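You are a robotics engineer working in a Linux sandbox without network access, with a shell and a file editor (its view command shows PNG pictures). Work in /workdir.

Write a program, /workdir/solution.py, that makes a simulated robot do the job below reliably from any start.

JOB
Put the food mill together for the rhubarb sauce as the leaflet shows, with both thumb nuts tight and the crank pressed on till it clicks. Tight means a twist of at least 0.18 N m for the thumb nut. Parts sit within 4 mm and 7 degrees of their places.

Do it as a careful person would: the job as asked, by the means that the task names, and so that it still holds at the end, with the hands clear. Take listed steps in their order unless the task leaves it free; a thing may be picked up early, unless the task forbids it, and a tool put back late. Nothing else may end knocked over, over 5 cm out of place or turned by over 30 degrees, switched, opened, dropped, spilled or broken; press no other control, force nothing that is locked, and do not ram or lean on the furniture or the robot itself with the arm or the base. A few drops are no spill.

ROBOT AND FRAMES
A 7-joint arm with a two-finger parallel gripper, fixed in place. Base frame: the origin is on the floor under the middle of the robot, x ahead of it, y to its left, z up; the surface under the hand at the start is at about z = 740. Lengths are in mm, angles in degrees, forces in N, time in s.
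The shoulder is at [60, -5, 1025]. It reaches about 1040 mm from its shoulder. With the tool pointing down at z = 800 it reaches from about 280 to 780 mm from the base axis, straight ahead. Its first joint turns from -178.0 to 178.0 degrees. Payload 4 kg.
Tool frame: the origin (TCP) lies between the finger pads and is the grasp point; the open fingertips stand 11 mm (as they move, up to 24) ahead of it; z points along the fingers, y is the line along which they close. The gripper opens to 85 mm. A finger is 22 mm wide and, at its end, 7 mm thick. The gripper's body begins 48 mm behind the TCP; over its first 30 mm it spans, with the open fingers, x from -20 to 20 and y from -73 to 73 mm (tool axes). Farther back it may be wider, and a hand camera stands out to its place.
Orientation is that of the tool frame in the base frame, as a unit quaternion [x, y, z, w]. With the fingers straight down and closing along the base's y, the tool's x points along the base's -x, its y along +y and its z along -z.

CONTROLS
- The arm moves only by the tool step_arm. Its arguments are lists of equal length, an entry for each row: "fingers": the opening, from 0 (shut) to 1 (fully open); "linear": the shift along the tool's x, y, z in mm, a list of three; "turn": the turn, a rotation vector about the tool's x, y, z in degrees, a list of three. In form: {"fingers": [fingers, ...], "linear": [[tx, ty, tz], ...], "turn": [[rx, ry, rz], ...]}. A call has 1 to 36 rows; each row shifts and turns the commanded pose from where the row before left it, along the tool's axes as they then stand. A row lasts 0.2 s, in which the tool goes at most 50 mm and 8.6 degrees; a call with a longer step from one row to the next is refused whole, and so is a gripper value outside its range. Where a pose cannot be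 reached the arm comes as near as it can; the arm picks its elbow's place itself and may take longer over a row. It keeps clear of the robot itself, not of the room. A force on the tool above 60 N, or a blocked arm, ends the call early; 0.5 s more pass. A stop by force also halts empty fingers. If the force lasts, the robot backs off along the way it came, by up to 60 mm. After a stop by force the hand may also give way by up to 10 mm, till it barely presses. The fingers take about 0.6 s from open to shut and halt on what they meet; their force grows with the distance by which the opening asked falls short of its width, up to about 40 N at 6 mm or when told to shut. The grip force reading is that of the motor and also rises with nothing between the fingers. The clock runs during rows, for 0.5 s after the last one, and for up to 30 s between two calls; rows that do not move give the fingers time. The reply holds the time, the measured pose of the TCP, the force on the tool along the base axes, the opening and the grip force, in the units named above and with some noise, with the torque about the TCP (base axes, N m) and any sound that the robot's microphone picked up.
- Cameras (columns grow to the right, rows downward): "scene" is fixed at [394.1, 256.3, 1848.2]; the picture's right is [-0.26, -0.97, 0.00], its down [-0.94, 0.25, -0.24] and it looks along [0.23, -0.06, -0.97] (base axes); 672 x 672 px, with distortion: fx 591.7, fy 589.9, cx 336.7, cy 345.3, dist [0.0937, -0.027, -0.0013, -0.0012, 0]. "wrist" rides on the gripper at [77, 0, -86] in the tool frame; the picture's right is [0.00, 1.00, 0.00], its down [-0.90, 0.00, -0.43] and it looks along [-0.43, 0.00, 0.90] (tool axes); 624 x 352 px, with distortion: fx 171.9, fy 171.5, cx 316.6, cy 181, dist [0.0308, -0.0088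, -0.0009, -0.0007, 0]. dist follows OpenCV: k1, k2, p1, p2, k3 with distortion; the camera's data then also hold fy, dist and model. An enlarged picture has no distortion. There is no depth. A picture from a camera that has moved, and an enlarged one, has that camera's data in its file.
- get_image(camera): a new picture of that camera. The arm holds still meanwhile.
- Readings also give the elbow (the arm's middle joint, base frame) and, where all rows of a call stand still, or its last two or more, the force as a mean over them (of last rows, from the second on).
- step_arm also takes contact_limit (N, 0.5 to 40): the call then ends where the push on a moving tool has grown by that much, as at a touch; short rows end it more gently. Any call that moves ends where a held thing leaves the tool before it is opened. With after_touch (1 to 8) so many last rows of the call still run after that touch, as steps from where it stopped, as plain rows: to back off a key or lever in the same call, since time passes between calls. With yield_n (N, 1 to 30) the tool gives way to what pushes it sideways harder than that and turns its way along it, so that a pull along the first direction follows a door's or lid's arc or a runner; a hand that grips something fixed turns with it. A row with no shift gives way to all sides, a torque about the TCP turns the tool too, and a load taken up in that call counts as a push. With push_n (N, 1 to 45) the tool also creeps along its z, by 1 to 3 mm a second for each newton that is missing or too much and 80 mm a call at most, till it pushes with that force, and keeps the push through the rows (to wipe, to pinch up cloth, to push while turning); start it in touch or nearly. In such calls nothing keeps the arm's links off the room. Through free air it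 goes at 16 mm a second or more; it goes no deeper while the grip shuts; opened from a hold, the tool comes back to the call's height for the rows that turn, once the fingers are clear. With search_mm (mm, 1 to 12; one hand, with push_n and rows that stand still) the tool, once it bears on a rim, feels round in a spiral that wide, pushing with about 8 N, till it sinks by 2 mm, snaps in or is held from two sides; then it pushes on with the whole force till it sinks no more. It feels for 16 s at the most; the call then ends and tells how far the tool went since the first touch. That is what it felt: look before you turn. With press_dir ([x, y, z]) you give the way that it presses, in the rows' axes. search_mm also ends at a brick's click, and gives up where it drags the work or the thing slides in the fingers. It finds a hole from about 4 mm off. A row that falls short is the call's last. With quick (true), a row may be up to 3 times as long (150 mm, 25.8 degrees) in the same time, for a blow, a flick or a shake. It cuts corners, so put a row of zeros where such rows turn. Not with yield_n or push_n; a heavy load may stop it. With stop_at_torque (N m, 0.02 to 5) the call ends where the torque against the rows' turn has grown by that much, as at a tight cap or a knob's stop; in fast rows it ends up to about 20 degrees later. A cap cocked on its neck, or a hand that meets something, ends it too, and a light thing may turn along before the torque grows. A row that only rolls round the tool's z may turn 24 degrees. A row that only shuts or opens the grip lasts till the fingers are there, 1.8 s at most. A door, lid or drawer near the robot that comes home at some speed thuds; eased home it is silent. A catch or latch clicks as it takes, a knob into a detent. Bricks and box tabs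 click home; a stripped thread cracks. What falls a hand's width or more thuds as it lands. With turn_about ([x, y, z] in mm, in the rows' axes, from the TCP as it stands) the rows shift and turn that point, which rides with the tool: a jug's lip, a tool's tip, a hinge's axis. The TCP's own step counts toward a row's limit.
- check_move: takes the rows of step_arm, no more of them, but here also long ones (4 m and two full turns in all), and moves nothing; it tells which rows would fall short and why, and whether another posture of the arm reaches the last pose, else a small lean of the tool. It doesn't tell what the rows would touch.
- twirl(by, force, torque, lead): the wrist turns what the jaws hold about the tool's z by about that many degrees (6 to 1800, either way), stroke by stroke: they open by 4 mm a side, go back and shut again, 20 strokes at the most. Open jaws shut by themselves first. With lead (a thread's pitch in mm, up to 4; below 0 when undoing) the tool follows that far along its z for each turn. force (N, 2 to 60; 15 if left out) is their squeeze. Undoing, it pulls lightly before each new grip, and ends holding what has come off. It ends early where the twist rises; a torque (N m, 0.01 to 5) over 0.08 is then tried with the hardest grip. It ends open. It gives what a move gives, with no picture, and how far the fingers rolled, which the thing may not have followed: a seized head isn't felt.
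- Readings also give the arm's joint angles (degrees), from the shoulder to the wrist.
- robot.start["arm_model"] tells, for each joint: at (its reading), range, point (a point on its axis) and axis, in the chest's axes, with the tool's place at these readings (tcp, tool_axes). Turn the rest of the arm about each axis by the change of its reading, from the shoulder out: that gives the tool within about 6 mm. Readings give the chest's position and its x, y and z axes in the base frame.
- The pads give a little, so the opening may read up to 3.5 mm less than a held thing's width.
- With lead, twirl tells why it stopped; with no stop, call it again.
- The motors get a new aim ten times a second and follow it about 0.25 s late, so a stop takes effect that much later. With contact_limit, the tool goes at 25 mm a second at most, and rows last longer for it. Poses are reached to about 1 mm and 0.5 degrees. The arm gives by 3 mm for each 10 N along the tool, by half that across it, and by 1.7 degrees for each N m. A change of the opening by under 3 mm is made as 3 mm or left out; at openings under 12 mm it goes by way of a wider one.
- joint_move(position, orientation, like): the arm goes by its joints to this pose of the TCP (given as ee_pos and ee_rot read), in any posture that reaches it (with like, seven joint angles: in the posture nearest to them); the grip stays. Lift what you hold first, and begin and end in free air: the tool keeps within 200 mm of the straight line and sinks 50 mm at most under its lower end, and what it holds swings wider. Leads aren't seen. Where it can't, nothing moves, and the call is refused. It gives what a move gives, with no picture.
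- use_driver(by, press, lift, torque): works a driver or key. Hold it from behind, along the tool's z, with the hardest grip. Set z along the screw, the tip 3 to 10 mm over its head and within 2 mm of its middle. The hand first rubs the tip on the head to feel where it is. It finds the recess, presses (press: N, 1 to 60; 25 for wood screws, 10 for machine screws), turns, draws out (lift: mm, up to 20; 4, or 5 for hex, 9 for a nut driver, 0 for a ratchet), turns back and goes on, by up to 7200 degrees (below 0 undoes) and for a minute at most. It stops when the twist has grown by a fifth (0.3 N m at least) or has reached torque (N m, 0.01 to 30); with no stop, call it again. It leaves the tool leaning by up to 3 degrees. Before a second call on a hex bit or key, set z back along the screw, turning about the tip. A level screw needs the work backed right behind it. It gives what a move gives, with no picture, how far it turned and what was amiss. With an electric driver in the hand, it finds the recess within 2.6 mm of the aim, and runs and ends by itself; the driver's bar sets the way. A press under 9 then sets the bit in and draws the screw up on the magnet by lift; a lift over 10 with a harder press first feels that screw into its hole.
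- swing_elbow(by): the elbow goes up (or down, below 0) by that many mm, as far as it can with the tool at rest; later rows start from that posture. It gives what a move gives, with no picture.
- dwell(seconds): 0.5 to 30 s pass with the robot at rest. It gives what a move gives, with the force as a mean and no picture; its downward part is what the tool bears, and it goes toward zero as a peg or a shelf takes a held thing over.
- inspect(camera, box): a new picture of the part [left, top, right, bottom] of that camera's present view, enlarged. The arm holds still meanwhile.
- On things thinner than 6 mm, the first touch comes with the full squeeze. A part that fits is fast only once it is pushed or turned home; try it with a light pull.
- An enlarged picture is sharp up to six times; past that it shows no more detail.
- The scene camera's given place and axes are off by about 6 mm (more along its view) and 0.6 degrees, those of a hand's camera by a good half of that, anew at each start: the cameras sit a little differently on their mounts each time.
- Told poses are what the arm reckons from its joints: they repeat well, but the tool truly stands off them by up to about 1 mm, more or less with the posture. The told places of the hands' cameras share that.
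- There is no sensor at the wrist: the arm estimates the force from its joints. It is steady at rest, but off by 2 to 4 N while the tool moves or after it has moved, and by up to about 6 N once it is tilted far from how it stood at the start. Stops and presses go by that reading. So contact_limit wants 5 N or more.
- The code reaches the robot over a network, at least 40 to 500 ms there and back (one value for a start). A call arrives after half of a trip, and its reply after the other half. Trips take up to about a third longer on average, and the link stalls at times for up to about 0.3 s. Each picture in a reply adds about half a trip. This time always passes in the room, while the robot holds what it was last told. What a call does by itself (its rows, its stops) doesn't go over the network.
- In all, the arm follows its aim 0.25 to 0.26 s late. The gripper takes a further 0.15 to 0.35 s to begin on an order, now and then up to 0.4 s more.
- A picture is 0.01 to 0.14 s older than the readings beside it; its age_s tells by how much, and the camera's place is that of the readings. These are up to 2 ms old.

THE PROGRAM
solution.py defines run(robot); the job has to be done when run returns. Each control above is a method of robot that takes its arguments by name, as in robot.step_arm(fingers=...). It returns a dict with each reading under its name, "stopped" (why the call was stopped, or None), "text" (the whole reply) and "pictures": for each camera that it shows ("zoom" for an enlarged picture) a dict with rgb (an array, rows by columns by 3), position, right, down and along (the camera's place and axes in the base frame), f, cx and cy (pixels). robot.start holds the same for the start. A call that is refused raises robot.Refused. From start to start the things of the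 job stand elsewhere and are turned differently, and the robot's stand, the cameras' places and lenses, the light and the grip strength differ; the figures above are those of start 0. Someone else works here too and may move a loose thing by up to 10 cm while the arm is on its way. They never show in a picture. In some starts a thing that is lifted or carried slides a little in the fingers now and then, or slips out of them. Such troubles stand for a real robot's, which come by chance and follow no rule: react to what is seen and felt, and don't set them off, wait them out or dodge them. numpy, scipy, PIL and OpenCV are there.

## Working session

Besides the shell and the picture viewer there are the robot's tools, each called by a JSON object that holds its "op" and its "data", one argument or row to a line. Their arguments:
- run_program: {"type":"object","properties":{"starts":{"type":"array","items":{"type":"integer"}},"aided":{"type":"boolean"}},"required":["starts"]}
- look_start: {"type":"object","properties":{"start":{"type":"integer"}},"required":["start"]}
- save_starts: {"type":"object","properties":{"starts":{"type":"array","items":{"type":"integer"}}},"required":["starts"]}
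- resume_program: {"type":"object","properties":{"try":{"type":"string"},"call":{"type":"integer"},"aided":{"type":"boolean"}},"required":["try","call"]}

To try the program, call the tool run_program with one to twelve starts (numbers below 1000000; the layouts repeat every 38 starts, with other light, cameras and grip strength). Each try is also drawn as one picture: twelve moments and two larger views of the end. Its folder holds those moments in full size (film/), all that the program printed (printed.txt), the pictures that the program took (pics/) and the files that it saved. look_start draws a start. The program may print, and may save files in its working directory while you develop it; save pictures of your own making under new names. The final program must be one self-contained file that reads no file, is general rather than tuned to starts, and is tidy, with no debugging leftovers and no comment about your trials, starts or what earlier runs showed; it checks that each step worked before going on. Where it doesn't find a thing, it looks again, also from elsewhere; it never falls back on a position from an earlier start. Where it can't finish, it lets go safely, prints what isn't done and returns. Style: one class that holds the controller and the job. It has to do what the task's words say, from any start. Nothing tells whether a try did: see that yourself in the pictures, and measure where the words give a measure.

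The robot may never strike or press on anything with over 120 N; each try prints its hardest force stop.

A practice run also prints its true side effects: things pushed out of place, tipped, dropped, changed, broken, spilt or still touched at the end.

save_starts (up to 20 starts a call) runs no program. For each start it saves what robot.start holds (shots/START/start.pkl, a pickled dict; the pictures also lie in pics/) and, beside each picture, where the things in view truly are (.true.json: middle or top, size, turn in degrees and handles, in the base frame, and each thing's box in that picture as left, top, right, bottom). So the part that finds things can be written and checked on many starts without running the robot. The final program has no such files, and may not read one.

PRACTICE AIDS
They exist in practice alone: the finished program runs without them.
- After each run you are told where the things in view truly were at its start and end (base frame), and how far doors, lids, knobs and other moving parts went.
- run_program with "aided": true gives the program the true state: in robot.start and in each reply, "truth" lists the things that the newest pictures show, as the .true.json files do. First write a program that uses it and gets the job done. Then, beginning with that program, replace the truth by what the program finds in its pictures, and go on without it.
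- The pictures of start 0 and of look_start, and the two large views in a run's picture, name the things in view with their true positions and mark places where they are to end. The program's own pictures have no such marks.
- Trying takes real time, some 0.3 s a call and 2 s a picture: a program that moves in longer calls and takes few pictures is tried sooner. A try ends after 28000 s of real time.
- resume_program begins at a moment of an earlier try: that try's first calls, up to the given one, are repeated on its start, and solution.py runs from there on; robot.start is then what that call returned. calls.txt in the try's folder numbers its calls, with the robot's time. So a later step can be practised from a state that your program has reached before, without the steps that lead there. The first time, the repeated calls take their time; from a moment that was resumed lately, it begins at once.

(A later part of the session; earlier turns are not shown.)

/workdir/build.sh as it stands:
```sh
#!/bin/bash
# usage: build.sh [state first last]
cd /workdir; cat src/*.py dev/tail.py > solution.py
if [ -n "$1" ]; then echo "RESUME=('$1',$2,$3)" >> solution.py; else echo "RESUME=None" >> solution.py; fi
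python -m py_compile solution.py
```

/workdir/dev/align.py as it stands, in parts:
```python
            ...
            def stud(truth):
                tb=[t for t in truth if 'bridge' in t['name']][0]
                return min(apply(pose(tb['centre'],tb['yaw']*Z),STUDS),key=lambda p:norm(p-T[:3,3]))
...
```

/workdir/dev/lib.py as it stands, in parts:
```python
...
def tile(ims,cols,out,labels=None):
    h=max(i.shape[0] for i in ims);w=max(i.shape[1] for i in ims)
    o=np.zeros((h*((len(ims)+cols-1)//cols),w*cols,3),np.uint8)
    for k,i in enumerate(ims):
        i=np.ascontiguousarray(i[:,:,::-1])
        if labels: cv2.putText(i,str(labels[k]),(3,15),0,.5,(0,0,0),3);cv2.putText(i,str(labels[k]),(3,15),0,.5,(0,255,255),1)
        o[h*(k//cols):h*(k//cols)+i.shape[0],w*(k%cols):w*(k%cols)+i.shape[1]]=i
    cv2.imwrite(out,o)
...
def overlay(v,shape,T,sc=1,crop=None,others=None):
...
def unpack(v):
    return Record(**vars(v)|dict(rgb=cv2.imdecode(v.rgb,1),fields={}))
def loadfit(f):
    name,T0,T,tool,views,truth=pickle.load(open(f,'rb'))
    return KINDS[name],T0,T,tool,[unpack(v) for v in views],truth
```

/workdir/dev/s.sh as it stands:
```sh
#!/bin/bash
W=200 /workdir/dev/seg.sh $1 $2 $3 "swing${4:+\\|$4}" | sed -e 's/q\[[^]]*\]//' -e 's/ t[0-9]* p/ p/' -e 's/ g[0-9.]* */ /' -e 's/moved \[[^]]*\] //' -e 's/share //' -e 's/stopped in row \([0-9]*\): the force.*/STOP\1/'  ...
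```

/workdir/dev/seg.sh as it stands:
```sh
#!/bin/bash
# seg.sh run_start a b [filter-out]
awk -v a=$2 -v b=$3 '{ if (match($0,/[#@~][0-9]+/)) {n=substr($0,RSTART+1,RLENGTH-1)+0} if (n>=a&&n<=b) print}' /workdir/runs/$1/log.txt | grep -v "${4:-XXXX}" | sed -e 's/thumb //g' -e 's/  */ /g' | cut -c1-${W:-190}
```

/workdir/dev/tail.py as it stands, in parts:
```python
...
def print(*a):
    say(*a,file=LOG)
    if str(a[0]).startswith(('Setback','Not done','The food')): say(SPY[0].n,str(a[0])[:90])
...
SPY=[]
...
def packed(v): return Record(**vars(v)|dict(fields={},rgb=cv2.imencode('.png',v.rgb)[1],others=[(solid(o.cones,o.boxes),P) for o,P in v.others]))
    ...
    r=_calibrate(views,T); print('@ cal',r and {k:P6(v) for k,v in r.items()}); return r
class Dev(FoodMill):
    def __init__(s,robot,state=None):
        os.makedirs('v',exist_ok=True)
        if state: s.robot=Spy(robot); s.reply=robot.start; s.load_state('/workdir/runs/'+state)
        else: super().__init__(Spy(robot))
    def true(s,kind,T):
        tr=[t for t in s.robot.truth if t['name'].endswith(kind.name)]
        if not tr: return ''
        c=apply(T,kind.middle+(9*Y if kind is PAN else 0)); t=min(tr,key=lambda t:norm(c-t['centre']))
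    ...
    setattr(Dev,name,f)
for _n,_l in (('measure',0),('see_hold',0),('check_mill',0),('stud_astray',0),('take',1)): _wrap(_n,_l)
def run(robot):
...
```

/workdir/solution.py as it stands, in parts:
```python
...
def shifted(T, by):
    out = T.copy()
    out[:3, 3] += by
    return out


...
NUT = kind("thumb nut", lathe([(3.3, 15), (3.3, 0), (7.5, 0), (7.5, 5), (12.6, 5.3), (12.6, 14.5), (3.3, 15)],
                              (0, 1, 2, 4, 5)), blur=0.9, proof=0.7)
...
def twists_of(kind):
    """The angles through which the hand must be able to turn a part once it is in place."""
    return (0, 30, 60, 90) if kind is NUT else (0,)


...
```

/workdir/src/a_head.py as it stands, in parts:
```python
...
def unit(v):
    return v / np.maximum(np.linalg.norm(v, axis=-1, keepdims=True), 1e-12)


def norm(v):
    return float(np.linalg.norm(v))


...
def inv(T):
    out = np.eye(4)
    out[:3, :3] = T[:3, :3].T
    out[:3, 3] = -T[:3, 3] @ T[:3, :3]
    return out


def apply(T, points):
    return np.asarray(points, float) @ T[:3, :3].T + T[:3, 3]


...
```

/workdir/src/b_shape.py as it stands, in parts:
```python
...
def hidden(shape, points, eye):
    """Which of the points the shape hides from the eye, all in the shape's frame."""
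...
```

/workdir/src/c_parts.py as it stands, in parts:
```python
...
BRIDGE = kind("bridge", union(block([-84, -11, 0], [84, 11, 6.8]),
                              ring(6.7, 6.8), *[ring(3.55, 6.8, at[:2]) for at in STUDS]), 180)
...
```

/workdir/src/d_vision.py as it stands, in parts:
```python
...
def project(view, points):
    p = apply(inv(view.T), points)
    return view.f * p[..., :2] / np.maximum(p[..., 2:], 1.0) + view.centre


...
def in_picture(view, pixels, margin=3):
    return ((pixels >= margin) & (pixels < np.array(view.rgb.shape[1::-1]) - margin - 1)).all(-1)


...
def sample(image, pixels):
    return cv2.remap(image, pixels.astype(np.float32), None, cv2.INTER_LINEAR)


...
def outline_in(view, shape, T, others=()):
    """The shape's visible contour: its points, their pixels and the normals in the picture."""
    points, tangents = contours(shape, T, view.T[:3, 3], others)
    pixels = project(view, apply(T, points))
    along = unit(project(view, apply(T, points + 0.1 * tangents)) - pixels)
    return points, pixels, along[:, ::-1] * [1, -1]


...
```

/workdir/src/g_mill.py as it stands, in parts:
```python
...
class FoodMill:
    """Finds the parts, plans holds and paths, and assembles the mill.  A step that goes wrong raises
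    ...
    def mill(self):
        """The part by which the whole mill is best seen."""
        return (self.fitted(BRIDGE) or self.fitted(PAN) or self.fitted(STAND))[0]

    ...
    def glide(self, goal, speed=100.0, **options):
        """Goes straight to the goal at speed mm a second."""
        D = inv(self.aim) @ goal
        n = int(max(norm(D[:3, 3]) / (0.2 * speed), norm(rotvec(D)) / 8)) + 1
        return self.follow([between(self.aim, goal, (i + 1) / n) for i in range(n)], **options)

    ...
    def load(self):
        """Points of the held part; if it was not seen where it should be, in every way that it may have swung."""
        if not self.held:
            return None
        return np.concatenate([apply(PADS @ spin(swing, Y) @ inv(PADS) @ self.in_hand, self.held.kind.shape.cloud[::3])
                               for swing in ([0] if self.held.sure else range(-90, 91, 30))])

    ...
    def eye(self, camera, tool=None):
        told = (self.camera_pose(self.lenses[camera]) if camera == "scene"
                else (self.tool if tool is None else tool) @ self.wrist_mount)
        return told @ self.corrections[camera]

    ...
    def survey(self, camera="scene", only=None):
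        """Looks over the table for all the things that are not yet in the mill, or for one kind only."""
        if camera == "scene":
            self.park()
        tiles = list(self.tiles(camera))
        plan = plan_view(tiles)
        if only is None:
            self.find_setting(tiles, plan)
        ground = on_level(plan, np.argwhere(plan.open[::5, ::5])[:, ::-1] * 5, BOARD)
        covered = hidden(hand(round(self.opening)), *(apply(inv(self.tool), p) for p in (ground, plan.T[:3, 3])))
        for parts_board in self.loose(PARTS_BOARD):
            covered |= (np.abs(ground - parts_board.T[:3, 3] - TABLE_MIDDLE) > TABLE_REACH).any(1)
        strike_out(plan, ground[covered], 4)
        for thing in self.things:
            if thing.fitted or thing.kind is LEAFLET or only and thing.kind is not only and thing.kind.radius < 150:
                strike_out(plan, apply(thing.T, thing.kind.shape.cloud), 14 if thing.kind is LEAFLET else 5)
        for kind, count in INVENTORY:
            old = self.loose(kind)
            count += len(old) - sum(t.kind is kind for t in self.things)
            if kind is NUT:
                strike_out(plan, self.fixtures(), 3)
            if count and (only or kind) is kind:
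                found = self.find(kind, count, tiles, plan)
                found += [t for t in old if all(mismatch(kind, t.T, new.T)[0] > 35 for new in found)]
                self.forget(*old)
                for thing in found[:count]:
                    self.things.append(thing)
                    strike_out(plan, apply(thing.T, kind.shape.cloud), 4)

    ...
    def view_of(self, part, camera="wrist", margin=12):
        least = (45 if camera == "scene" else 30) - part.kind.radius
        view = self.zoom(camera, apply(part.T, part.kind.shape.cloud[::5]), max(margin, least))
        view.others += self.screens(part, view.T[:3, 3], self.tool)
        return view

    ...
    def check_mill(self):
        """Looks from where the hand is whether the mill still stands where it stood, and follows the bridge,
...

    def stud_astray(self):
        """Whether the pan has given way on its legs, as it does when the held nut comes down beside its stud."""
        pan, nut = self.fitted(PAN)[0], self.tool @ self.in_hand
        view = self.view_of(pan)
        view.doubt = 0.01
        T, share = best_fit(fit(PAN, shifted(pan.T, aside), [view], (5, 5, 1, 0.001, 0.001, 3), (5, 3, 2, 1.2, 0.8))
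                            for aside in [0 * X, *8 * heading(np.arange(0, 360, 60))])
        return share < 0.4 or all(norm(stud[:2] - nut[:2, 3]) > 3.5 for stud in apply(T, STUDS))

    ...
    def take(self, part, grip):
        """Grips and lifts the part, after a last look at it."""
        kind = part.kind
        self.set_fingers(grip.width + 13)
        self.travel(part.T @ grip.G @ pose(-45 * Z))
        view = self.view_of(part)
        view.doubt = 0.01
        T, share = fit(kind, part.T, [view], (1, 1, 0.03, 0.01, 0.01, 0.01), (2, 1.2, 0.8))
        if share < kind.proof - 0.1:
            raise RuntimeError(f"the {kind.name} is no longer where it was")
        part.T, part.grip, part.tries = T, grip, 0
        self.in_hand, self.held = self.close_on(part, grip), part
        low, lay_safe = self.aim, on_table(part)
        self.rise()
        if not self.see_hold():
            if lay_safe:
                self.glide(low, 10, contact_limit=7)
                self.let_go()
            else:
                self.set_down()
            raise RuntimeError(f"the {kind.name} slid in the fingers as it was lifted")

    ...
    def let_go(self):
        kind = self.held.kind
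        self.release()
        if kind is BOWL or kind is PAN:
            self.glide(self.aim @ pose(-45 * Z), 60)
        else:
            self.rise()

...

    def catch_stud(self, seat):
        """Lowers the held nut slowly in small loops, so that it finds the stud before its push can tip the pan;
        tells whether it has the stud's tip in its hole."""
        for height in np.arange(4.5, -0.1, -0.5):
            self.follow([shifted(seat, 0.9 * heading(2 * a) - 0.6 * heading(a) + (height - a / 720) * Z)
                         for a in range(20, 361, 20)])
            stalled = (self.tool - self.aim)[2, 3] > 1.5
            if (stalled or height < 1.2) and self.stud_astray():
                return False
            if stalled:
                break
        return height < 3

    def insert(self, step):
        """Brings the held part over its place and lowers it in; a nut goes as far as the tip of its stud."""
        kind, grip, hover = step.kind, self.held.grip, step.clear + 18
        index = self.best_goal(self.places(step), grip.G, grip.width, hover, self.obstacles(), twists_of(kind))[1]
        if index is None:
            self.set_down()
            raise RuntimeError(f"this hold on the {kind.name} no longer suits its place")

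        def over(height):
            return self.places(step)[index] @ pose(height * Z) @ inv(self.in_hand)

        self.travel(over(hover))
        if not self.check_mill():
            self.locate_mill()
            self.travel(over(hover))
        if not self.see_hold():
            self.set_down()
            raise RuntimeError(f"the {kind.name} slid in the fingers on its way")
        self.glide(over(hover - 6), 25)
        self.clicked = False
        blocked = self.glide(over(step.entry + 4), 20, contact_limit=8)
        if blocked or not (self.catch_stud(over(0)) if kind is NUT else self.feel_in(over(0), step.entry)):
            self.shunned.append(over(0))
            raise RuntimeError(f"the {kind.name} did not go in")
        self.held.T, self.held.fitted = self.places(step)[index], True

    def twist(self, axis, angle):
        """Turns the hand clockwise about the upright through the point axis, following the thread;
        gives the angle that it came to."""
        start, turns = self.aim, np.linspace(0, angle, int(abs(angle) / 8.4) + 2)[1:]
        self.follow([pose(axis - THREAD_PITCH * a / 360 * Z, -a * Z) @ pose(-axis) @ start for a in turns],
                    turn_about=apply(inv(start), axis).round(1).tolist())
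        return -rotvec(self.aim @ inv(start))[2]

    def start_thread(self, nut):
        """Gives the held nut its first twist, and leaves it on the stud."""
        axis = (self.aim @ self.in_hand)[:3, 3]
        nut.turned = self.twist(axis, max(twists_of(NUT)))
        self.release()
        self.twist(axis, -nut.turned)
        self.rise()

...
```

```bash
cd /workdir && cat dev/exp_tug.py; cat dev/align.py; grep -v '^  #' runs/038_start121/log.txt | tail -60 | cut -c1-220
```

```text
class Done(Exception): pass
SAVED=[]
def stud_now(s,tag=''):
    b=s.fitted(BRIDGE)[0]; nut=s.tool@s.in_hand; pan=s.fitted(PAN)[0]
    v=s.view_of(pan); v.doubt=.01
    tn=min([t for t in s.robot.truth if 'nut' in t['name']],key=lambda t:norm(nut[:3,3]-t['centre'])); tb=[t for t in s.robot.truth if 'bridge' in t['name']][0]
    T=pose([*tb['centre'][:2],b.T[2,3]],tb['yaw']*Z); ts=min(apply(T,STUDS),key=lambda p:norm(p-nut[:3,3]))
    if tag: pickle.dump((packed(v),s.tool,s.in_hand,pan.T,b.T,s.robot.truth),open(f'v/tug_{tag}.pkl','wb'))
    T,sh=_fit(BRIDGE,T,[v],(.5,.5,.1,.001,.001,.4),(1.2,.8))
    st=min(apply(T,STUDS),key=lambda p:norm(p-nut[:3,3]))
    N,sn=_fit(NUT,shifted(nut,tn['centre']-apply(nut,NUT.middle)),[v],(.5,.5,.3,1,1,1),(1.2,.8,.5))
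    return st,N[:3,3],f"z{tn['centre'][2]:.0f} t{tn['tilt']} bz{tb['centre'][2]:.0f} bt{tb['tilt']}"
def _cs(s,seat):
    R=s.tool[:3,:3]; f=lambda v:str((R.T@(v*[1,1,0]))[:2].round(1))
    for k,(mode,dx,dy) in enumerate(OFFS):
        s.glide(shifted(seat,7*Z),20)
        st,nut,tr=stud_now(s)
        if 'bt0' not in tr and 'bt1' not in tr: print('@E stuck',tr); raise Done
        base=shifted(seat,((s.tool-seat)[:3,3]+st-nut)*[1,1,0]+R@[dx,dy,0])
        s.glide(shifted(base,4.5*Z),10); seq=[]; F=[]
        for h in np.arange(4,-2.5,-.5):
            if mode=='H': s.follow([shifted(base,(h+.5-.5*a/360)*Z+heading(2*a)*.9+heading(a+180)*.6) for a in range(20,361,20)])
            else: s.follow([shifted(base,h*Z)])
            F.append(s.reply['contact_force'][2]); z=(s.tool-seat)[2,3]; seq.append(f'{z:.1f}/{F[-1]-F[0]:.0f}')
            if z-h>1.2 and F[-1]-F[0]>1.5: break
        st1,nut1,tr1=stud_now(s,f'{k}a')
        axis=(s.aim@s.in_hand)[:3,3]; s.twist(axis,90)
        st2,nut2,tr2=stud_now(s,f'{k}b'); low=s.aim; F2=s.reply['contact_force'][2]; p2=s.tool[:3,3]
        s.glide(shifted(low,3*Z),10); s.glide(shifted(low,3*Z+3*unit(low[:3,0]*[1,1,0])),10)
        st3,nut3,tr3=stud_now(s,f'{k}c'); F3=s.reply['contact_force'][2]; p3=s.tool[:3,3]
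        print('@E',k,mode,(dx,dy),tr[:7],' '.join(seq),'| stud',f(st1-st),'rel',f(nut1-st1),tr1,'| TW rel',f(nut2-st2),tr2,'| TUG',(p3-p2).round(1),f'dF{F3-F2:.0f}','rel',f(nut3-st3),tr3)
        s.glide(shifted(low,3*Z),10); s.glide(shifted(low,1.5*Z),10); s.twist(axis,-100); s.glide(shifted(s.aim,5*Z),10)
    raise Done
Dev.catch_stud=_cs
_run=run
def run(robot):
    try: _run(robot)
    except Done: pass
exec(open('/workdir/dev/lib.py').read())
for f in sorted(glob.glob(f'runs/{sys.argv[1]}_start*/log.txt')):
    L=open(f).read().split('\n')
    import re
    for i,l in enumerate(L):
        if 'hold thumb nut' in l and ' insert ' in L[i+2] and 'catch_stud' in L[i+4]:
            n=int(l.split()[0][1:]); _,_,T,tool,_,truth=pickle.load(open(f[:-7]+f'v/{n:04d}_hold.pkl','rb'))
            def stud(truth):
                tb=[t for t in truth if 'bridge' in t['name']][0]
                return min(apply(pose(tb['centre'],tb['yaw']*Z),STUDS),key=lambda p:norm(p-T[:3,3]))
            j=i+3; P=[]; A=[]
            while 'catch_stud' in L[j] or ' insert ' in L[j] or L[j].startswith(('@','  ~','   in')):
                m=re.search(r'catch_stud.* p\[(.*?)\]',L[j])
                if m: P.append(eval(m[1]))
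                if 'astray' in L[j]:
                    k=int(L[j].split()[0][1:]); A.append((stud(pickle.load(open(f[:-7]+f'v/{k:04d}_astray.pkl','rb'))[-1])-stud(truth))[:2].round(0))
                j+=1
            nut=np.mean(P,0)+T[:3,3]-tool[:3,3]
            ok='twist' in L[j] and not any('Setback' in x for x in L[j:j+25])
            print(f[14:-8],n,'nut-stud',(nut-stud(truth))[:2].round(1),'tilt',round(tilt_of(T),1),'stud moved',*A,'' if ok else 'FAIL')
== begin 10 thumb nut call 661 rt 0 cpu 0
@669 measure bridge share 0.77 at [527.  146.1 885.9] tilt 0.0 yaw -31.0 moved [0.3 0.1]  err [ 0.   0.1 -0.1] ttilt 0 tyaw 149
@669 measure paddle share 0.94 at [527.1 145.1 878.5] tilt 0.0 yaw -27.9 moved [2.3 3.4]  err [0.1 0.1 1.5] ttilt 0 tyaw 152
  ~673 truth new food mill leaflet [924.0, 105.0, 873.0] -89.0 0
@676 measure thumb nut share 0.86 at [ 601.2 -121.2  755.9] tilt 1.4 yaw 0.7 moved [0.6 1.5]  err [ 0.2  0.8 -0.1] ttilt 0 tyaw -158
@682 pre thumb nut share 0.85 at [ 601.1 -121.7  755.9] tilt 0.0 yaw -88.2 moved [0.7 0. ]  err [ 0.1  0.3 -0.1] ttilt 0 tyaw -158
@684 hold thumb nut share 0.88 at [ 601.2 -121.4  787.7] tilt 0.1 yaw -88.2 moved [0.6 0. ]  err [ 0.2  0.6 -0.3] ttilt 0 tyaw -158
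   in hand vs plan [ 0.18  0.01  0.1  -0.    0.13 -0.07] pitch 0 bite 6 lean 0
@690 mill bridge share 0.69 at [525.6 146.4 885.7] tilt 0.0 yaw -31.0 moved [1.5 0.1]  err [-1.4  0.4 -0.3] ttilt 0 tyaw 149
@691 hold thumb nut share 0.89 at [590.5 108.2 926.4] tilt 0.2 yaw -90.7 moved [0.2 0. ]  err [-0.5  0.2  0.4] ttilt 0 tyaw -160
   in hand vs plan [ 0.18  0.   -0.11 -0.01  0.13 -0.08] pitch 0 bite 6 lean 0
  ~695 truth new mill leg [596.0, 145.0, 794.0] -145.0 0
@E 0 H (0, 0) z911 t0 3.9/0 3.4/1 2.7/1 2.4/-0 1.5/-3 1.3/-2 0.3/-2 -0.2/-1 -0.1/-0 -0.1/0 -0.2/3 -0.5/4 -0.3/4 | stud [-2.3  0.5] rel [ 1.3 -0. ] z903 t0 bz886 bt0 | TW rel [0.7 0.1] z903 t0 bz886 bt0 | TUG [ 0.4 -2.9  
@E 1 S (0, 0) z911 t0 3.6/0 3.7/0 2.5/-1 2.6/-1 1.0/-1 1.4/-1 0.2/-1 0.5/-2 0.2/-1 0.0/-1 -0.2/-0 -0.3/2 | stud [-0.  1.] rel [ 0.4 -1.2] z903 t0 bz886 bt0 | TW rel [ 1.  -0.5] z903 t0 bz886 bt0 | TUG [ 0.2 -2.9  1.3] dF
@E 2 H (2, 0) z911 t0 3.3/0 3.1/-0 2.5/-1 1.8/-2 1.3/-4 0.6/-2 0.3/-0 -0.2/-1 -0.1/0 -0.2/-0 -0.3/3 -0.4/3 -0.6/2 | stud [1.  1.7] rel [ 0.4 -1.3] z903 t0 bz886 bt0 | TW rel [ 1.2 -0.5] z903 t0 bz887 bt0 | TUG [ 0.9 -2.8
@E 3 S (2, 0) z911 t0 3.6/0 3.5/0 2.4/-1 2.4/-0 2.5/-1 1.1/-2 0.3/-3 0.5/1 0.0/2 0.0/2 -0.1/4 -0.2/5 | stud [ 0.8 -0.6] rel [-0.4  0.7] z903 t1 bz886 bt0 | TW rel [-0.3  1.3] z903 t0 bz887 bt0 | TUG [-0.1 -2.7  0.5] dF-8
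@E 4 H (0, -2) z910 t0 3.7/0 3.2/-1 2.9/0 2.2/-0 1.8/0 0.7/1 0.4/0 0.5/1 0.4/-0 0.4/3 0.1/5 0.1/5 | stud [ 0.3 -2.6] rel [-0.7  0.4] z903 t0 bz886 bt0 | TW rel [-0.3  1. ] z903 t0 bz887 bt0 | TUG [ 0.2 -2.   1.1] dF-8 re
@E 5 S (0, -2) z910 t0 4.7/0 3.3/0 3.5/0 2.4/-1 2.6/-1 1.4/-1 1.6/-1 1.2/-0 1.2/1 1.1/3 | stud [0.2 0.3] rel [-0.3 -2. ] z904 t0 bz886 bt0 | TW rel [2. 1.] z905 t0 bz887 bt0 | TUG [-0.6 -1.6  1. ] dF-2 rel [ 1.3 -1.8] z9
@E 6 H (-2, 0) z911 t0 4.0/0 3.3/-2 3.0/-2 2.5/-2 1.7/-1 1.3/-3 0.5/-1 0.7/-1 0.6/1 0.6/2 0.6/2 | stud [-0.3 -0.6] rel [-1.   0.6] z903 t0 bz886 bt0 | TW rel [-0.9  0.6] z903 t0 bz887 bt0 | TUG [ 0.8 -2.6  1.6] dF-8 rel 
@E 7 S (-2, 0) z910 t0 3.6/0 3.4/0 3.5/0 2.1/0 2.6/-0 0.9/-0 0.9/0 0.8/0 0.6/2 0.6/3 0.5/3 | stud [-0.9 -0.6] rel [-1.   0.5] z903 t0 bz887 bt0 | TW rel [-2.   0.3] z903 t0 bz887 bt0 | TUG [ 0.7 -2.8  1.4] dF-7 rel [-2.3
@E 8 H (0, 2) z911 t0 3.9/0 3.5/-1 3.1/-0 2.9/1 2.0/-1 1.5/-2 1.4/1 1.3/2 0.6/2 0.6/3 0.4/3 | stud [-0.4  1.6] rel [-1.   0.3] z903 t0 bz886 bt0 | TW rel [-1.2  1.1] z903 t0 bz887 bt0 | TUG [ 0.  -2.8  1.2] dF-8 rel [-2.
@E 9 S (0, 2) z910 t0 4.2/0 3.0/-1 3.1/-1 2.0/-1 2.1/-1 0.7/-3 0.7/-3 0.7/-2 0.5/0 0.5/1 0.5/2 | stud [-0.5  0.5] rel [-0.6  1.1] z903 t0 bz886 bt0 | TW rel [-0.1  1.5] z903 t0 bz887 bt0 | TUG [ 0.9 -2.9  1.3] dF-6 rel [
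@E 10 H (3, 0) z910 t0 3.9/0 3.4/-1 2.9/0 2.1/-0 1.7/-0 1.7/-1 1.7/1 1.7/1 1.6/2 | stud [0.4 0.8] rel [ 2.2 -0.1] z904 t0 bz886 bt0 | TW rel [3.4 5.1] z905 t0 bz887 bt0 | TUG [-1.1 -1.8  0. ] dF-6 rel [4.9 1. ] z905 t0 b
@E 11 S (3, 0) z910 t0 4.4/0 3.3/0 3.4/0 2.3/0 2.4/0 1.8/1 1.8/3 1.8/3 | stud [-0.1 -0. ] rel [2.7 0.4] z904 t0 bz886 bt0 | TW rel [2.1 6.3] z905 t0 bz887 bt0 | TUG [ 0.1 -2.7  0.8] dF-3 rel [6.2 1.2] z906 t0 bz886 bt0
  ~997 truth new sieve disc [528.0, 151.0, 841.0] -53.0 0
  ~997 truth new mill spring [527.0, 150.0, 871.0] -1.0 0
@E 12 H (0, -3) z910 t0 3.6/0 3.4/-0 2.7/0 2.3/-1 1.7/-2 1.7/1 1.7/3 1.7/2 1.7/4 | stud [ 0.6 -0.2] rel [-1.1 -2.6] z904 t0 bz886 bt0 | TW rel [2.9 1.4] z905 t0 bz887 bt0 | TUG [-0.6 -2.5  0.8] dF-7 rel [ 2.4 -1.4] z905 
@E 13 S (0, -3) z910 t0 4.2/0 3.1/-0 3.1/-0 2.3/0 2.3/0 1.8/1 1.8/2 1.8/3 | stud [-0.1  0.2] rel [-0.  -3.5] z904 t0 bz886 bt0 | TW rel [4.1 2. ] z905 t0 bz887 bt0 | TUG [-0.6 -2.7  0.4] dF-5 rel [ 2.6 -1.4] z905 t0 bz88
@E 14 H (0, 3) z910 t0 3.5/0 3.6/-1 2.3/-4 2.0/-3 1.4/-3 1.1/0 0.9/-1 0.8/0 0.7/2 0.7/2 | stud [0.5 2.3] rel [-0.8  0.8] z903 t0 bz887 bt0 | TW rel [-0.5  1.5] z903 t0 bz887 bt0 | TUG [ 0.1 -3.   1.2] dF-8 rel [-1.6  1.8
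  ~1065 truth new mill pan [526.0, 129.0, 864.0] 149.0 6
  ~1065 truth new sieve disc [531.0, 137.0, 844.0] -64.0 6
  ~1065 truth new mill paddle [532.0, 133.0, 881.0] 146.0 5
  ~1065 truth new mill spring [532.0, 133.0, 874.0] -14.0 5
  ~1065 truth new thumb nut [470.0, 170.0, 907.0] -49.0 6
@E 15 S (0, 3) z910 t0 3.7/0 3.6/0 2.3/-2 2.6/-2 1.7/-3 1.7/-3 0.5/-1 0.5/-1 -0.3/-2 -0.4/-2 -0.3/-2 -1.7/-2 -1.6/-2 | stud [ 7.2 12.1] rel [-7.6 -9.3] z901 t1 bz890 bt6 | TW rel [ -4.4 -10.9] z900 t1 bz890 bt6 | TUG [-0
@E stuck z909 t1 bz890 bt6
```

```bash
cd /workdir && cat > dev/tugview.py <<'E'
exec(open('/workdir/dev/lib.py').read())
ims=[];lab=[]
for k in (0,5,10):
    for t in 'bc':
        v,tool,ih,pT,bT,tr=pickle.load(open(f'runs/038_start121/v/tug_{k}{t}.pkl','rb')); v=unpack(v)
        ims.append(overlay(v,BRIDGE.shape,bT)); lab.append(f'{k}{t}'); print(v.rgb.shape,len(v.others))
tile(ims,2,'dev/o.png',lab)
E
python dev/tugview.py
```

```text
(350, 624, 3) 12
(350, 624, 3) 12
(350, 624, 3) 12
(350, 624, 3) 12
(350, 624, 3) 12
(350, 624, 3) 12
```

View /workdir/dev/o.png

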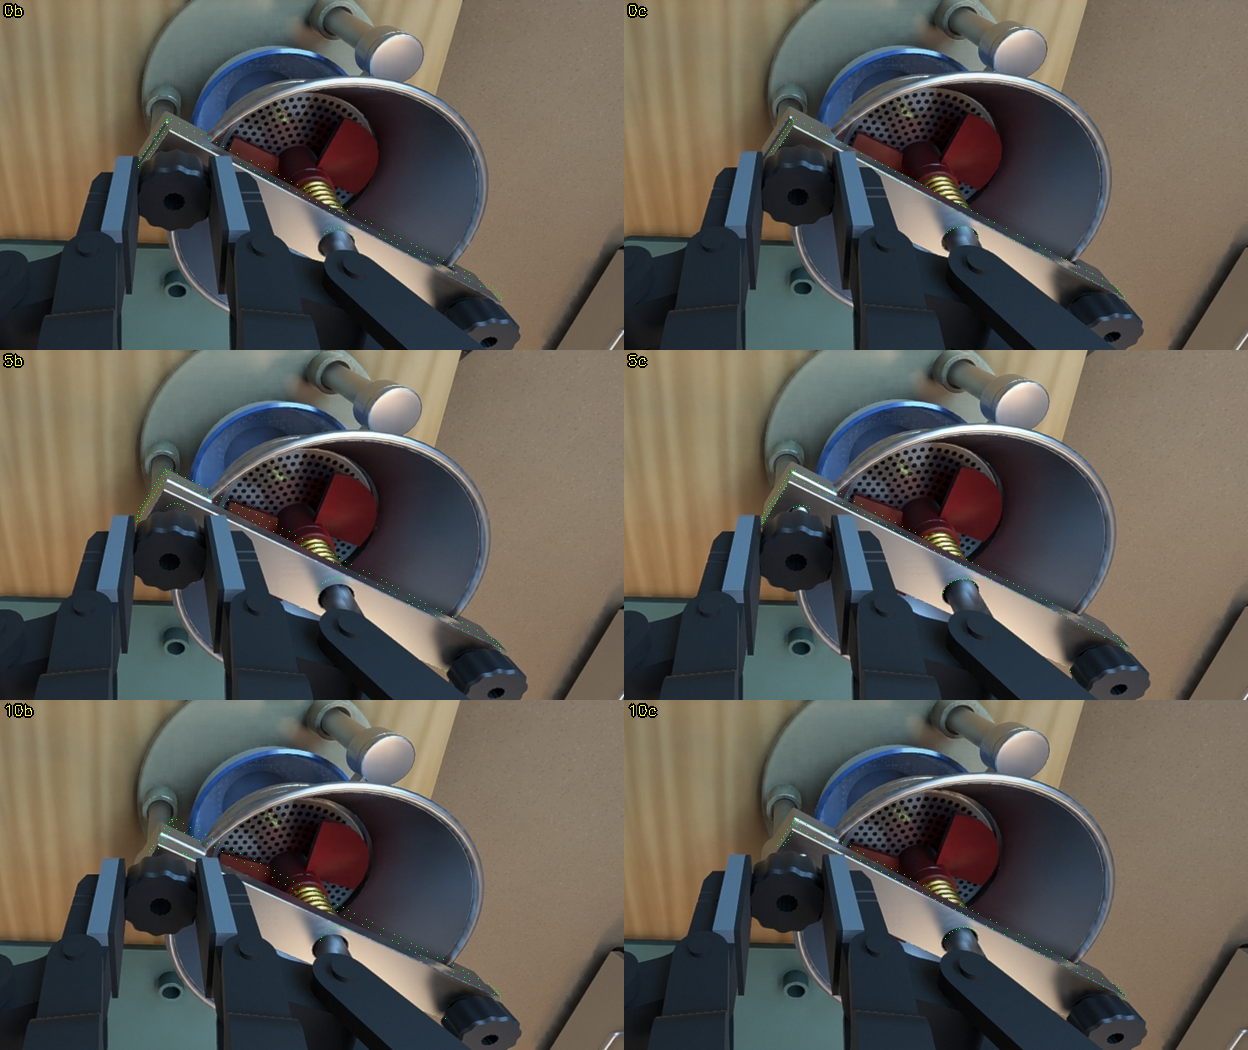

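```bash
cd /workdir && python - <<'E'
import sys
sys.path.insert(0,'/workdir/dev'); from ed import Ed
with Ed('src/d_vision.py') as e:
    e('''def shrunk(view, image, scale):''','''def went_along(before, after, points):
    """The share of the camera's shift from the one view to the other by which the edges near the points moved too."""
    shift = (after.T - before.T)[:3, 3]
    points = np.concatenate([points + aside * unit(shift) for aside in np.arange(-6, 3, 0.5)])
    for view in (before, after):
        points = points[in_picture(view, project(view, points))]
        for shape, T in view.others:
            points = points[~hidden(shape, apply(inv(T), points), apply(inv(T), view.T[:3, 3]))]
    if len(points) < 50:
        return 0.0

    def shades(view, share):
        return np.log(sample(view.rgb, project(view, points + share * shift)[None]) + 25.0)

    return min(np.linspace(0, 1, 21), key=lambda share: np.abs(shades(after, share) - shades(before, 0)).mean())


def shrunk(view, image, scale):''')
E
cat > dev/tugtest.py <<'E'
exec(open('/workdir/dev/lib.py').read())
import os
for run in ('038_start121','036_start121'):
  for k in range(16):
    if not os.path.exists(f'runs/{run}/v/tug_{k}c.pkl'): continue
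    V=[]
    for t in 'bc':
        v,tool,ih,pT,bT,tr=pickle.load(open(f'runs/{run}/v/tug_{k}{t}.pkl','rb')); V.append(unpack(v))
    nut=(tool@ih)[:3,3]
    P=apply(bT,outline_in(V[0],BRIDGE.shape,bT)[0]); P=P[np.linalg.norm(P-nut,axis=1)<45]
    print(run,k,(V[1].T-V[0].T)[:3,3],len(P),round(went_along(*V,P),2))
E
python dev/tugtest.py
```

```text
038_start121 0 [-0.32 -2.6   1.11] 93 0.9
038_start121 1 [-0.83 -2.8   1.71] 94 0.8
038_start121 2 [ 0.18 -2.8   1.01] 91 0.95
038_start121 3 [-0.4  -2.69  0.4 ] 92 1.0
038_start121 4 [-0.32 -1.5   1.21] 93 0.8
038_start121 5 [ 0.52 -2.12  0.19] 94 1.0
038_start121 6 [-0.02 -2.29  1.91] 95 1.0
038_start121 7 [ 0.38 -2.69  1.41] 95 1.0
038_start121 8 [-0.82 -2.7   1.21] 92 0.9
038_start121 9 [-0.32 -2.8   1.31] 89 0.9
038_start121 10 [-1.  -1.9 -0.1] 90 1.0
038_start121 11 [-0.2 -2.7  0.8] 88 1.0
038_start121 12 [-0.5 -2.5  0.5] 93 1.0
038_start121 13 [-0.29 -2.9   0.3 ] 92 1.0
038_start121 14 [-0.32 -2.59  1.81] 89 1.0
038_start121 15 [-0.2 -2.7  3.2] 90 0.95
036_start121 0 [-0.1 -2.8  2.9] 94 0.0
036_start121 1 [-0.21 -2.7   2.1 ] 94 0.9
036_start121 2 [-0.7  -3.51  3.8 ] 88 0.05
036_start121 3 [-0.3 -2.8  3. ] 92 0.0
036_start121 4 [-0.4  -3.21  3.4 ] 92 0.0
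036_start121 5 [ 0.2 -3.3  3.5] 92 0.05
036_start121 6 [-0.7  -2.91  3.6 ] 90 0.25
036_start121 7 [ 0.2 -4.   2.8] 92 0.1
036_start121 8 [-0.  -3.1  3.2] 86 0.0
036_start121 9 [ 0.6 -3.2  2.9] 88 0.0
036_start121 10 [-0.1 -2.9  3.3] 75 0.0
036_start121 11 [ 0.4 -2.5  2.7] 54 0.0
036_start121 12 [-0.1 -3.2  3.2] 39 0.1
036_start121 13 [-0.7 -3.1  3.2] 15 0.05
036_start121 14 [ 0.3 -3.3  3.1] 0 0.0
036_start121 15 [-0.3 -2.6  3.2] 45 0.0
```

```bash
cd /workdir && python - <<'E'
import sys,re
sys.path.insert(0,'/workdir/dev'); from ed import Ed
with Ed('src/d_vision.py') as e:
    e('''    """The share of the camera's shift from the one view to the other by which the edges near the points moved too."""
    shift = (after.T - before.T)[:3, 3]
    points = np.concatenate([points + aside * unit(shift) for aside in np.arange(-6, 3, 0.5)])
''','''    """The share of the camera's shift between two views by which what they show at the points has moved too."""
    shift = (after.T - before.T)[:3, 3]
''')
s=open('src/g_mill.py').read()
def cut(s,name):
    a=s.index('    def '+name+'('); b=s.index('    def ',a+10); return s[:a]+s[b:]
s=cut(s,'stud_astray'); s=cut(s,'start_thread')
a=s.index('    def twist('); b=s.index('    def ',a+10); tw=s[a:b]; s=s[:a]+s[b:]
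a=s.index('    def catch_stud('); b=s.index('    def ',a+10)
s=s[:a]+tw+'''    def start_thread(self, seat):
        """Sets the held nut on its stud and gives it a first twist.  Tells whether the thread has taken,
        so that the bridge follows a light pull; if not, the twist is undone."""
        bridge, axis, views = self.mill, (seat @ self.in_hand)[:3, 3], []
        self.glide(seat, 15)
        self.held.turned = self.twist(axis, max(twists_of(NUT)))
        low = shifted(self.aim, (self.tool - self.aim)[2, 3] * Z)
        across = np.copysign(1, (axis - self.eye("wrist")[:3, 3]) @ bridge.T[:3, 1]) * bridge.T[:3, 1]
        for pull in (1.5 * Z, 5.5 * Z + 2 * across):
            self.glide(shifted(low, pull), 10)
            views.append(self.view_of(bridge))
        edges = apply(bridge.T, outline_in(views[0], BRIDGE.shape, bridge.T)[0])
        edges = edges[np.linalg.norm(edges - axis, axis=1) < 45]
        if went_along(*views, np.concatenate([edges + aside * across for aside in np.arange(-4, 4.1, 0.5)])) < 0.5:
            self.twist(axis, -10 - self.held.turned)
            return False
        self.glide(low, 10)
        return True

'''+s[b:]
s=s.replace("self.catch_stud(over(0))","self.start_thread(over(0))")
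s=s.replace('''            if kind is NUT:
                self.start_thread(part)
            else:
                self.let_go()
''','''            self.let_go()
''')
s=s.replace('lowers it in; a nut goes as far as the tip of its stud."""','lowers it in; a nut is only started on its thread."""')
open('src/g_mill.py','w').write(s)
with Ed('dev/tail.py') as e:
    e(",('stud_astray',0)","")
    e("class Dev(FoodMill):","""_went=went_along
def went_along(a,b,p):
    r=_went(a,b,p); n=SPY[0].n; pickle.dump((packed(a),packed(b),p,SPY[0].truth),open(f'v/{n:04d}_tug.pkl','wb'))
    print(f'@{n} tug {r:.2f}',(b.T-a.T)[:3,3].round(1),[(t['name'][-4:],t['centre'],t['tilt']) for t in SPY[0].truth if 'bridge' in t['name'] or 'nut' in t['name'] and norm(p.mean(0)-t['centre'])<60]); return r
class Dev(FoodMill):""")
E
cat > dev/exp_tug.py <<'E'
class Done(Exception): pass
_st=FoodMill.start_thread
def _cs(s,seat):
    R=s.tool[:3,:3]
    for k,(dx,dy,dz) in enumerate(OFFS):
        s.glide(shifted(seat,14*Z),20); b0=s.mill.T.copy(); ok=s.check_mill(); seat=s.mill.T@inv(b0)@seat
        tb=[t for t in s.robot.truth if 'bridge' in t['name']][0]
        if tb['tilt']>1: print('@E stuck',tb); raise Done
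        base=shifted(seat,[dx,dy,dz])
        s.glide(shifted(base,5*Z),20)
        r=_st(s,base); print('@E',k,(dx,dy,dz),r,ok)
        if r: s.twist((s.aim@s.in_hand)[:3,3],-100)
        s.glide(shifted(s.aim,8*Z),50)
    raise Done
Dev.start_thread=_cs
_run=run
def run(robot):
    try: _run(robot)
    except Done: pass
E
./build.sh 039_start135/state_437.pkl 9 10; cat dev/exp_tug.py >> solution.py; echo "OFFS=[(0,0,0),(0,0,1),(0,0,-1.8),(3,0,0),(0,3,0),(-3,0,0),(0,-3,0),(2,2,-1),(-2,2,-1),(0,0,3),(0,0,0),(1.5,0,0),(0,1.5,0),(-1.5,0,0),(0,-1.5,0)]" >> solution.py
grep -h "hold thumb nut" -A1 runs/039_start*/log.txt | grep -o "pitch.*" | sort | uniq -c
```

```text
      3 pitch -125 bite 0 lean 35
      1 pitch -125 bite 0 lean 53
      1 pitch -125 bite 0 lean 55
      1 pitch -125 bite 0 lean 56
      1 pitch -130 bite 0 lean 40
      1 pitch -130 bite 0 lean 49
      1 pitch -30 bite 3 lean 17
      1 pitch -30 bite 3 lean 30
      1 pitch -30 bite 5 lean 13
      1 pitch -30 bite 5 lean 30
      1 pitch -40 bite 1 lean 40
      1 pitch -40 bite 1 lean 42
      1 pitch -40 bite 3 lean 16
      1 pitch -40 bite 3 lean 40
      1 pitch -40 bite 3 lean 46
      1 pitch -40 bite 4 lean 40
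      1 pitch -40 bite 4 lean 49
      6 pitch -5 bite 6 lean 5
      1 pitch -50 bite 1 lean 35
     53 pitch 0 bite 6 lean 0
      1 pitch 0 bite 6 lean 16
      2 pitch 15 bite 6 lean 15
      1 pitch 5 bite 6 lean 13
      1 pitch 5 bite 6 lean 5
      1 pitch 85 bite 5 lean 5
      1 pitch 85 bite 5 lean 8
```

{"op": "resume_program", "data": {
  "try": "039_start135",
  "call": 437,
  "aided": true
}}

```text
start 135: the program ran to its end; ended at 1103 s after 213 calls; force stops 0; side effects: mill nut0 is still touched; picture: runs/044_start135/film.png
truly, at the start (base frame, mm): mill stand middle [622.0, 286.0, 755.0], turned 175.0 degrees; mill leg middle [447.0, 476.0, 790.0], turned 94.0 degrees; mill leg middle [497.0, 479.0, 790.0], turned 94.0 degrees; mill leg middle [547.0, 483.0, 790.0], turned 94.0 degrees; sauce bowl middle [442.0, 627.0, 771.0], turned -164.0 degrees; mill pan middle [604.0, 670.0, 784.0], turned -180.0 degrees; sieve disc middle [604.0, 109.0, 759.0], turned 153.0 degrees; mill paddle middle [478.0, 89.0, 793.0], turned -91.0 degrees; mill spring middle [596.0, -106.0, 759.0], turned -70.0 degrees; mill bridge middle [681.0, 14.0, 759.0], turned -91.0 degrees; thumb nut middle [494.0, -28.0, 756.0], turned -89.0 degrees; thumb nut middle [445.0, 20.0, 756.0], turned 34.0 degrees; mill crank middle [612.0, -37.0, 760.0], turned 119.0 degrees; mill parts board middle [561.0, 17.0, 750.0], turned -91.0 degrees
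truly, at the end (base frame, mm): mill stand middle [622.0, 286.0, 755.0], turned 175.0 degrees; mill leg middle [565.0, 326.0, 794.0], turned -107.0 degrees; sauce bowl middle [622.0, 287.0, 775.0], turned 100.0 degrees; mill pan middle [621.0, 278.0, 861.0], turned 176.0 degrees; sieve disc middle [620.0, 287.0, 840.0], turned 67.0 degrees; mill paddle middle [620.0, 286.0, 877.0], turned 166.0 degrees; mill spring middle [620.0, 287.0, 871.0], turned -156.0 degrees; mill bridge middle [621.0, 287.0, 886.0], turned 176.0 degrees; thumb nut middle [547.0, 292.0, 911.0], turned -111.0 degrees; thumb nut middle [445.0, 20.0, 756.0], turned 34.0 degrees; mill crank middle [612.0, -37.0, 760.0], turned 119.0 degrees; food mill leaflet middle [843.0, 241.0, 873.0], turned -91.0 degrees; mill parts board middle [561.0, 17.0, 750.0], turned -91.0 degrees; mill pan board middle [550.0, 583.0, 751.0], turned -86.0 degrees
```

```bash
cd /workdir && grep -h "^@E\| tug " runs/044_start135/log.txt | cut -c1-170; grep start_thread runs/044_start135/log.txt | head -8 | cut -c1-100
```

```text
@482 tug 1.00 [-0.   2.5  4. ] [('idge', [624.0, 290.0, 889.0], 2), (' nut', [550.0, 296.0, 908.0], 2)]
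@E 0 (0, 0, 0) True True
@494 tug 0.90 [0.9 2.  3.1] [('idge', [623.0, 289.0, 888.0], 1), (' nut', [549.0, 296.0, 907.0], 1)]
@E 1 (0, 0, 1) True True
@506 tug 1.00 [0.9 1.7 2.7] [('idge', [623.0, 290.0, 888.0], 2), (' nut', [549.0, 297.0, 907.0], 1)]
@E 2 (0, 0, -1.8) True True
@518 tug 0.90 [1.1 1.8 3. ] [('idge', [625.0, 288.0, 888.0], 1), (' nut', [551.0, 297.0, 907.0], 1)]
@E 3 (3, 0, 0) True True
@530 tug 0.00 [0.4 0.9 4.6] [('idge', [622.0, 287.0, 886.0], 0), (' nut', [550.0, 299.0, 910.0], 0)]
@E 4 (0, 3, 0) False True
@541 tug 0.95 [0.2 1.9 3.6] [('idge', [620.0, 289.0, 890.0], 1), (' nut', [546.0, 296.0, 908.0], 1)]
@E 5 (-3, 0, 0) True True
@553 tug 0.85 [0.7 2.  3.7] [('idge', [623.0, 287.0, 889.0], 1), (' nut', [548.0, 294.0, 907.0], 1)]
@E 6 (0, -3, 0) True True
@565 tug 0.95 [0.3 1.6 3.7] [('idge', [625.0, 288.0, 889.0], 2), (' nut', [551.0, 297.0, 908.0], 2)]
@E 7 (2, 2, -1) True True
@577 tug 1.00 [0.9 1.6 2.8] [('idge', [621.0, 289.0, 888.0], 1), (' nut', [548.0, 298.0, 906.0], 1)]
@E 8 (-2, 2, -1) True True
@589 tug 0.80 [1.2 2.9 4.5] [('idge', [621.0, 289.0, 889.0], 1), (' nut', [549.0, 295.0, 908.0], 1)]
@E 9 (0, 0, 3) True True
@601 tug 0.95 [0.5 1.4 3.9] [('idge', [621.0, 289.0, 889.0], 1), (' nut', [547.0, 297.0, 908.0], 1)]
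@E 10 (0, 0, 0) True True
@613 tug 0.85 [0.1 2.3 4.5] [('idge', [624.0, 289.0, 887.0], 0), (' nut', [550.0, 297.0, 909.0], 7)]
@E 11 (1.5, 0, 0) True True
@625 tug 0.00 [0.1 2.5 3.8] [('idge', [621.0, 287.0, 887.0], 0), (' nut', [548.0, 298.0, 910.0], 3)]
@E 12 (0, 1.5, 0) False True
@636 tug 0.00 [0.2 2.3 4.4] [('idge', [621.0, 287.0, 886.0], 0), (' nut', [547.0, 296.0, 910.0], 3)]
@E 13 (-1.5, 0, 0) False True
@647 tug 1.00 [1.6 2.1 3.4] [('idge', [620.0, 289.0, 888.0], 2), (' nut', [548.0, 294.0, 907.0], 2)]
@E 14 (0, -1.5, 0) True True
  #477 start_thread t854 p[550.9,293.2,923.7] F[-0.1,-1.0,-0.4] w23.6 g37.8 q[31,41,0,69,0,70,-20]
  #479 start_thread t859 p[551.2,293.2,924.2] F[0.1,0.3,-3.8] w23.6 g37.9 q[41,42,21,70,-15,71,-100]
  #481 start_thread t861 p[550.5,295.6,928.7] F[0.6,0.7,-6.0] w23.6 g37.2 q[42,42,21,68,-15,73,-100]
  #483 start_thread t864 p[550.8,294.0,924.0] F[0.5,0.5,-0.3] w23.6 g38.3 q[42,42,22,70,-15,71,-100]
  #489 start_thread t872 p[549.1,293.9,923.8] F[-0.1,0.1,0.7] w23.6 g38.3 q[31,41,-1,69,0,70,-20]
  #491 start_thread t876 p[550.2,294.1,923.8] F[1.0,-0.3,-2.0] w23.6 g38.3 q[42,42,21,69,-15,71,-100
  #493 start_thread t878 p[549.7,295.7,927.1] F[0.5,1.3,-5.8] w23.6 g37.7 q[41,42,21,68,-15,73,-100]
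  #495 start_thread t880 p[550.0,294.5,923.9] F[-0.4,1.3,-0.5] w23.6 g38.1 q[42,42,21,70,-14,71,-100
```

```bash
cd /workdir && W=170 dev/s.sh 039_start129 728 800 | head -70; ls runs/039_start129/v | awk -F_ '$1>735 && $1<800' | tr '\n' ' '; ls runs/039_start129 runs/033_start121
```

```text
 #728 set_fingers p[475.4,-200.5,775.6] F[-2.2,0.7,-0.2] w23.5 
@728 pre nut 0.85 at [ 475. -200.3 755.4] tilt 0.0 yaw 169.3 err [-0. -0.3 -0.6] ttilt 0 tyaw -150
 #729 rise p[475.4,-200.4,807.7] F[-3.0,1.4,-0.6] w23.5 
@730 hold nut 0.83 at [ 475.4 -200.5 786.7] tilt 0.0 yaw 146.4 err [ 0.4 -0.5 -0.3] ttilt 0 tyaw -145
 ih [ 0.13 0. 0.74 -0.01 0.27 -0.05] pitch 0 bite 6 lean 0
@738 mill bridge 0.83 at [571.9 134.6 885.1] tilt 0.0 yaw 2.6 err [-0.1 -0.4 -0.9] ttilt 0 tyaw -177
@739 hold nut 0.85 at [498.1 131.7 924.9] tilt 0.2 yaw 2.6 err [ 0.1 -0.3 -0.1] ttilt 0 tyaw 71
 ih [ 0.13 0.01 0.52 -0.01 0.29 -0.04] pitch 0 bite 6 lean 0
 #740 insert p[498.4,131.6,939.1] F[-1.2,0.4,-0.1] w23.5 
 #741 insert p[497.6,131.2,928.3] F[-3.0,1.3,1.0] w23.5 cont=8
 #742 catch_stud p[498.3,130.9,927.7] F[-2.9,0.3,1.3] w23.5 
 #743 catch_stud p[498.6,130.6,926.9] F[-1.6,0.3,0.6] w23.5 
 #744 catch_stud p[498.7,131.1,926.6] F[-1.0,0.8,1.3] w23.5 
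 #745 catch_stud p[498.2,130.7,925.8] F[-2.4,0.9,0.1] w23.5 
 #746 catch_stud p[498.7,131.1,925.4] F[-1.0,1.3,1.1] w23.5 
 #747 catch_stud p[498.4,131.2,925.0] F[-2.0,0.6,0.2] w23.5 
 #748 catch_stud p[498.0,130.6,924.3] F[-2.6,1.5,0.1] w23.5 
 #749 catch_stud p[498.3,130.9,924.1] F[-1.4,1.0,1.2] w23.5 
 ~750 truth new mill pan [562.0, 148.0, 864.0] 3.0 6
 ~750 truth new sieve disc [563.0, 139.0, 844.0] -180.0 6
 ~750 truth new mill paddle [560.0, 141.0, 881.0] 4.0 6
 ~750 truth new mill spring [560.0, 142.0, 874.0] -146.0 6
 ~750 truth new nut [633.0, 145.0, 908.0] 38.0 6
@750 astray pan 0.43 at [561.3 137.8 867.2] tilt 0.0 yaw 1.6 err [-0.9 -1.2 3.2] ttilt 6 tyaw 3
Setback: the nut did not o in
 #751 rise p[498.3,131.3,955.9] F[-1.8,1.9,-1.3] w23.5 
== begin 10 nut call 751 rt 2074 cpu 98
@757 hold nut 0.82 at [ 550.7 -120.1 795.7] tilt 0.0 yaw 0.0 err [ 0.7 0.9 -0.3] ttilt 2 tyaw 68
 ih [ 0.13 0.02 -0.16 -0.01 0.31 -0.04] pitch 0 bite 6 lean 0
 #758 set_down p[550.7,-120.4,780.5] F[-1.8,-0.1,2.3] w23.5 cont=7
 #759 set_down p[551.1,-120.4,776.1] F[-4.3,0.5,3.4] w23.5 cont=7
 #760 set_fingers p[551.0,-120.5,775.1] F[-3.5,0.8,0.7] w36.7 
 #761 rise p[550.9,-120.2,807.2] F[-2.0,-0.6,-0.6] w36.7 
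 ~764 truth new nut [551.0, -121.0, 756.0] 68.0 0
@769 measure bridge 0.56 at [561.5 141.5 884.7] tilt 0.0 yaw -177.6 err [ 1.5 0.5 -5.3] ttilt 6 tyaw -177
@788 survey stand 0.89 [571 135] t0; leaflet 0.90 [803 203] t1; board 0.90 [ 551 -120] t0; board 0.79 [559 431] t0; crank 1.21 [ 649 -248] t72; nut 1.20 [ 552 -122] t18;
@797 measure bridge 0.51 at [562. 141.6 884.7] tilt 0.0 yaw 2.4 err [ 2. 0.6 -5.3] ttilt 6 tyaw -177
0738_mill.pkl 0738_mill_bridge0.jpg 0739_hold.pkl 0739_hold_nut0.jpg 0750_astray.pkl 0750_astray_pan0.jpg 0757_hold.pkl 0757_hold_nut0.jpg 0769_measure.pkl 0769_measure_bridge0.jpg 0769_measure_bridge1.jpg 0788_tiles.pkl 0797_measure.pkl 0797_measure_bridge0.jpg 0797_measure_bridge1.jpg runs/033_start121:
calls.txt
film
film.png
log.txt
pics
printed.txt
solution.py
state_1056.pkl
state_1141.pkl
state_1226.pkl
state_124.pkl
state_1311.pkl
state_1396.pkl
state_162.pkl
state_203.pkl
state_241.pkl
state_282.pkl
state_324.pkl
state_364.pkl
state_408.pkl
state_451.pkl
state_498.pkl
state_661.pkl
state_801.pkl
state_82.pkl
state_886.pkl
state_971.pkl
v

runs/039_start129:
calls.txt
film
film.png
log.txt
pics
printed.txt
solution.py
state_1007.pkl
state_1089.pkl
state_114.pkl
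state_1171.pkl
state_1253.pkl
state_1335.pkl
state_158.pkl
state_199.pkl
state_241.pkl
state_283.pkl
state_321.pkl
state_361.pkl
state_399.pkl
state_450.pkl
state_492.pkl
state_704.pkl
state_74.pkl
state_751.pkl
state_843.pkl
state_925.pkl
v
```

```bash
cd /workdir && cat > dev/t8.py <<'E'
exec(open('/workdir/dev/lib.py').read())
ims=[]
for f in ['039_start129/v/0769_measure.pkl']+[g[5:] for g in sorted(glob.glob('runs/033_start121/v/08*_measure.pkl'))[:1]]:
    kind,T0,T,tool,views,truth=loadfit('runs/'+f); print(f,[(t['name'],t['centre'],t['yaw'],t['tilt']) for t in truth if any(k in t['name'] for k in('leg','pan','stand','bridge'))])
    ims+=[v.rgb for v in views]
tile(ims,2,'dev/o.png')
E
python dev/t8.py; ls runs/039_start129/film
```

```text
039_start129/v/0769_measure.pkl [('mill stand', [572.0, 134.0, 755.0], 3.0, 0), ('mill leg', [634.0, 102.0, 795.0], -142.0, 1), ('mill leg', [566.0, 206.0, 795.0], -172.0, 5), ('mill leg', [511.0, 98.0, 795.0], 178.0, 5), ('mill pan', [562.0, 148.0, 864.0], 3.0, 6), ('mill bridge', [560.0, 141.0, 890.0], -177.0, 6), ('mill pan board', [559.0, 431.0, 751.0], -88.0, 0)]
033_start121/v/0810_measure.pkl [('mill stand', [526.0, 146.0, 755.0], 29.0, 0), ('mill leg', [495.0, 207.0, 795.0], -153.0, 4), ('mill leg', [491.0, 83.0, 795.0], -155.0, 6), ('mill leg', [597.0, 142.0, 795.0], -148.0, 3), ('mill pan', [525.0, 130.0, 864.0], 150.0, 6), ('mill bridge', [531.0, 134.0, 890.0], 151.0, 6)]
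00_0s.png
01_64s.png
02_114s.png
03_198s.png
04_312s.png
05_490s.png
06_793s.png
07_982s.png
08_1214s.png
09_1493s.png
10_1845s.png
11_2223s.png
```

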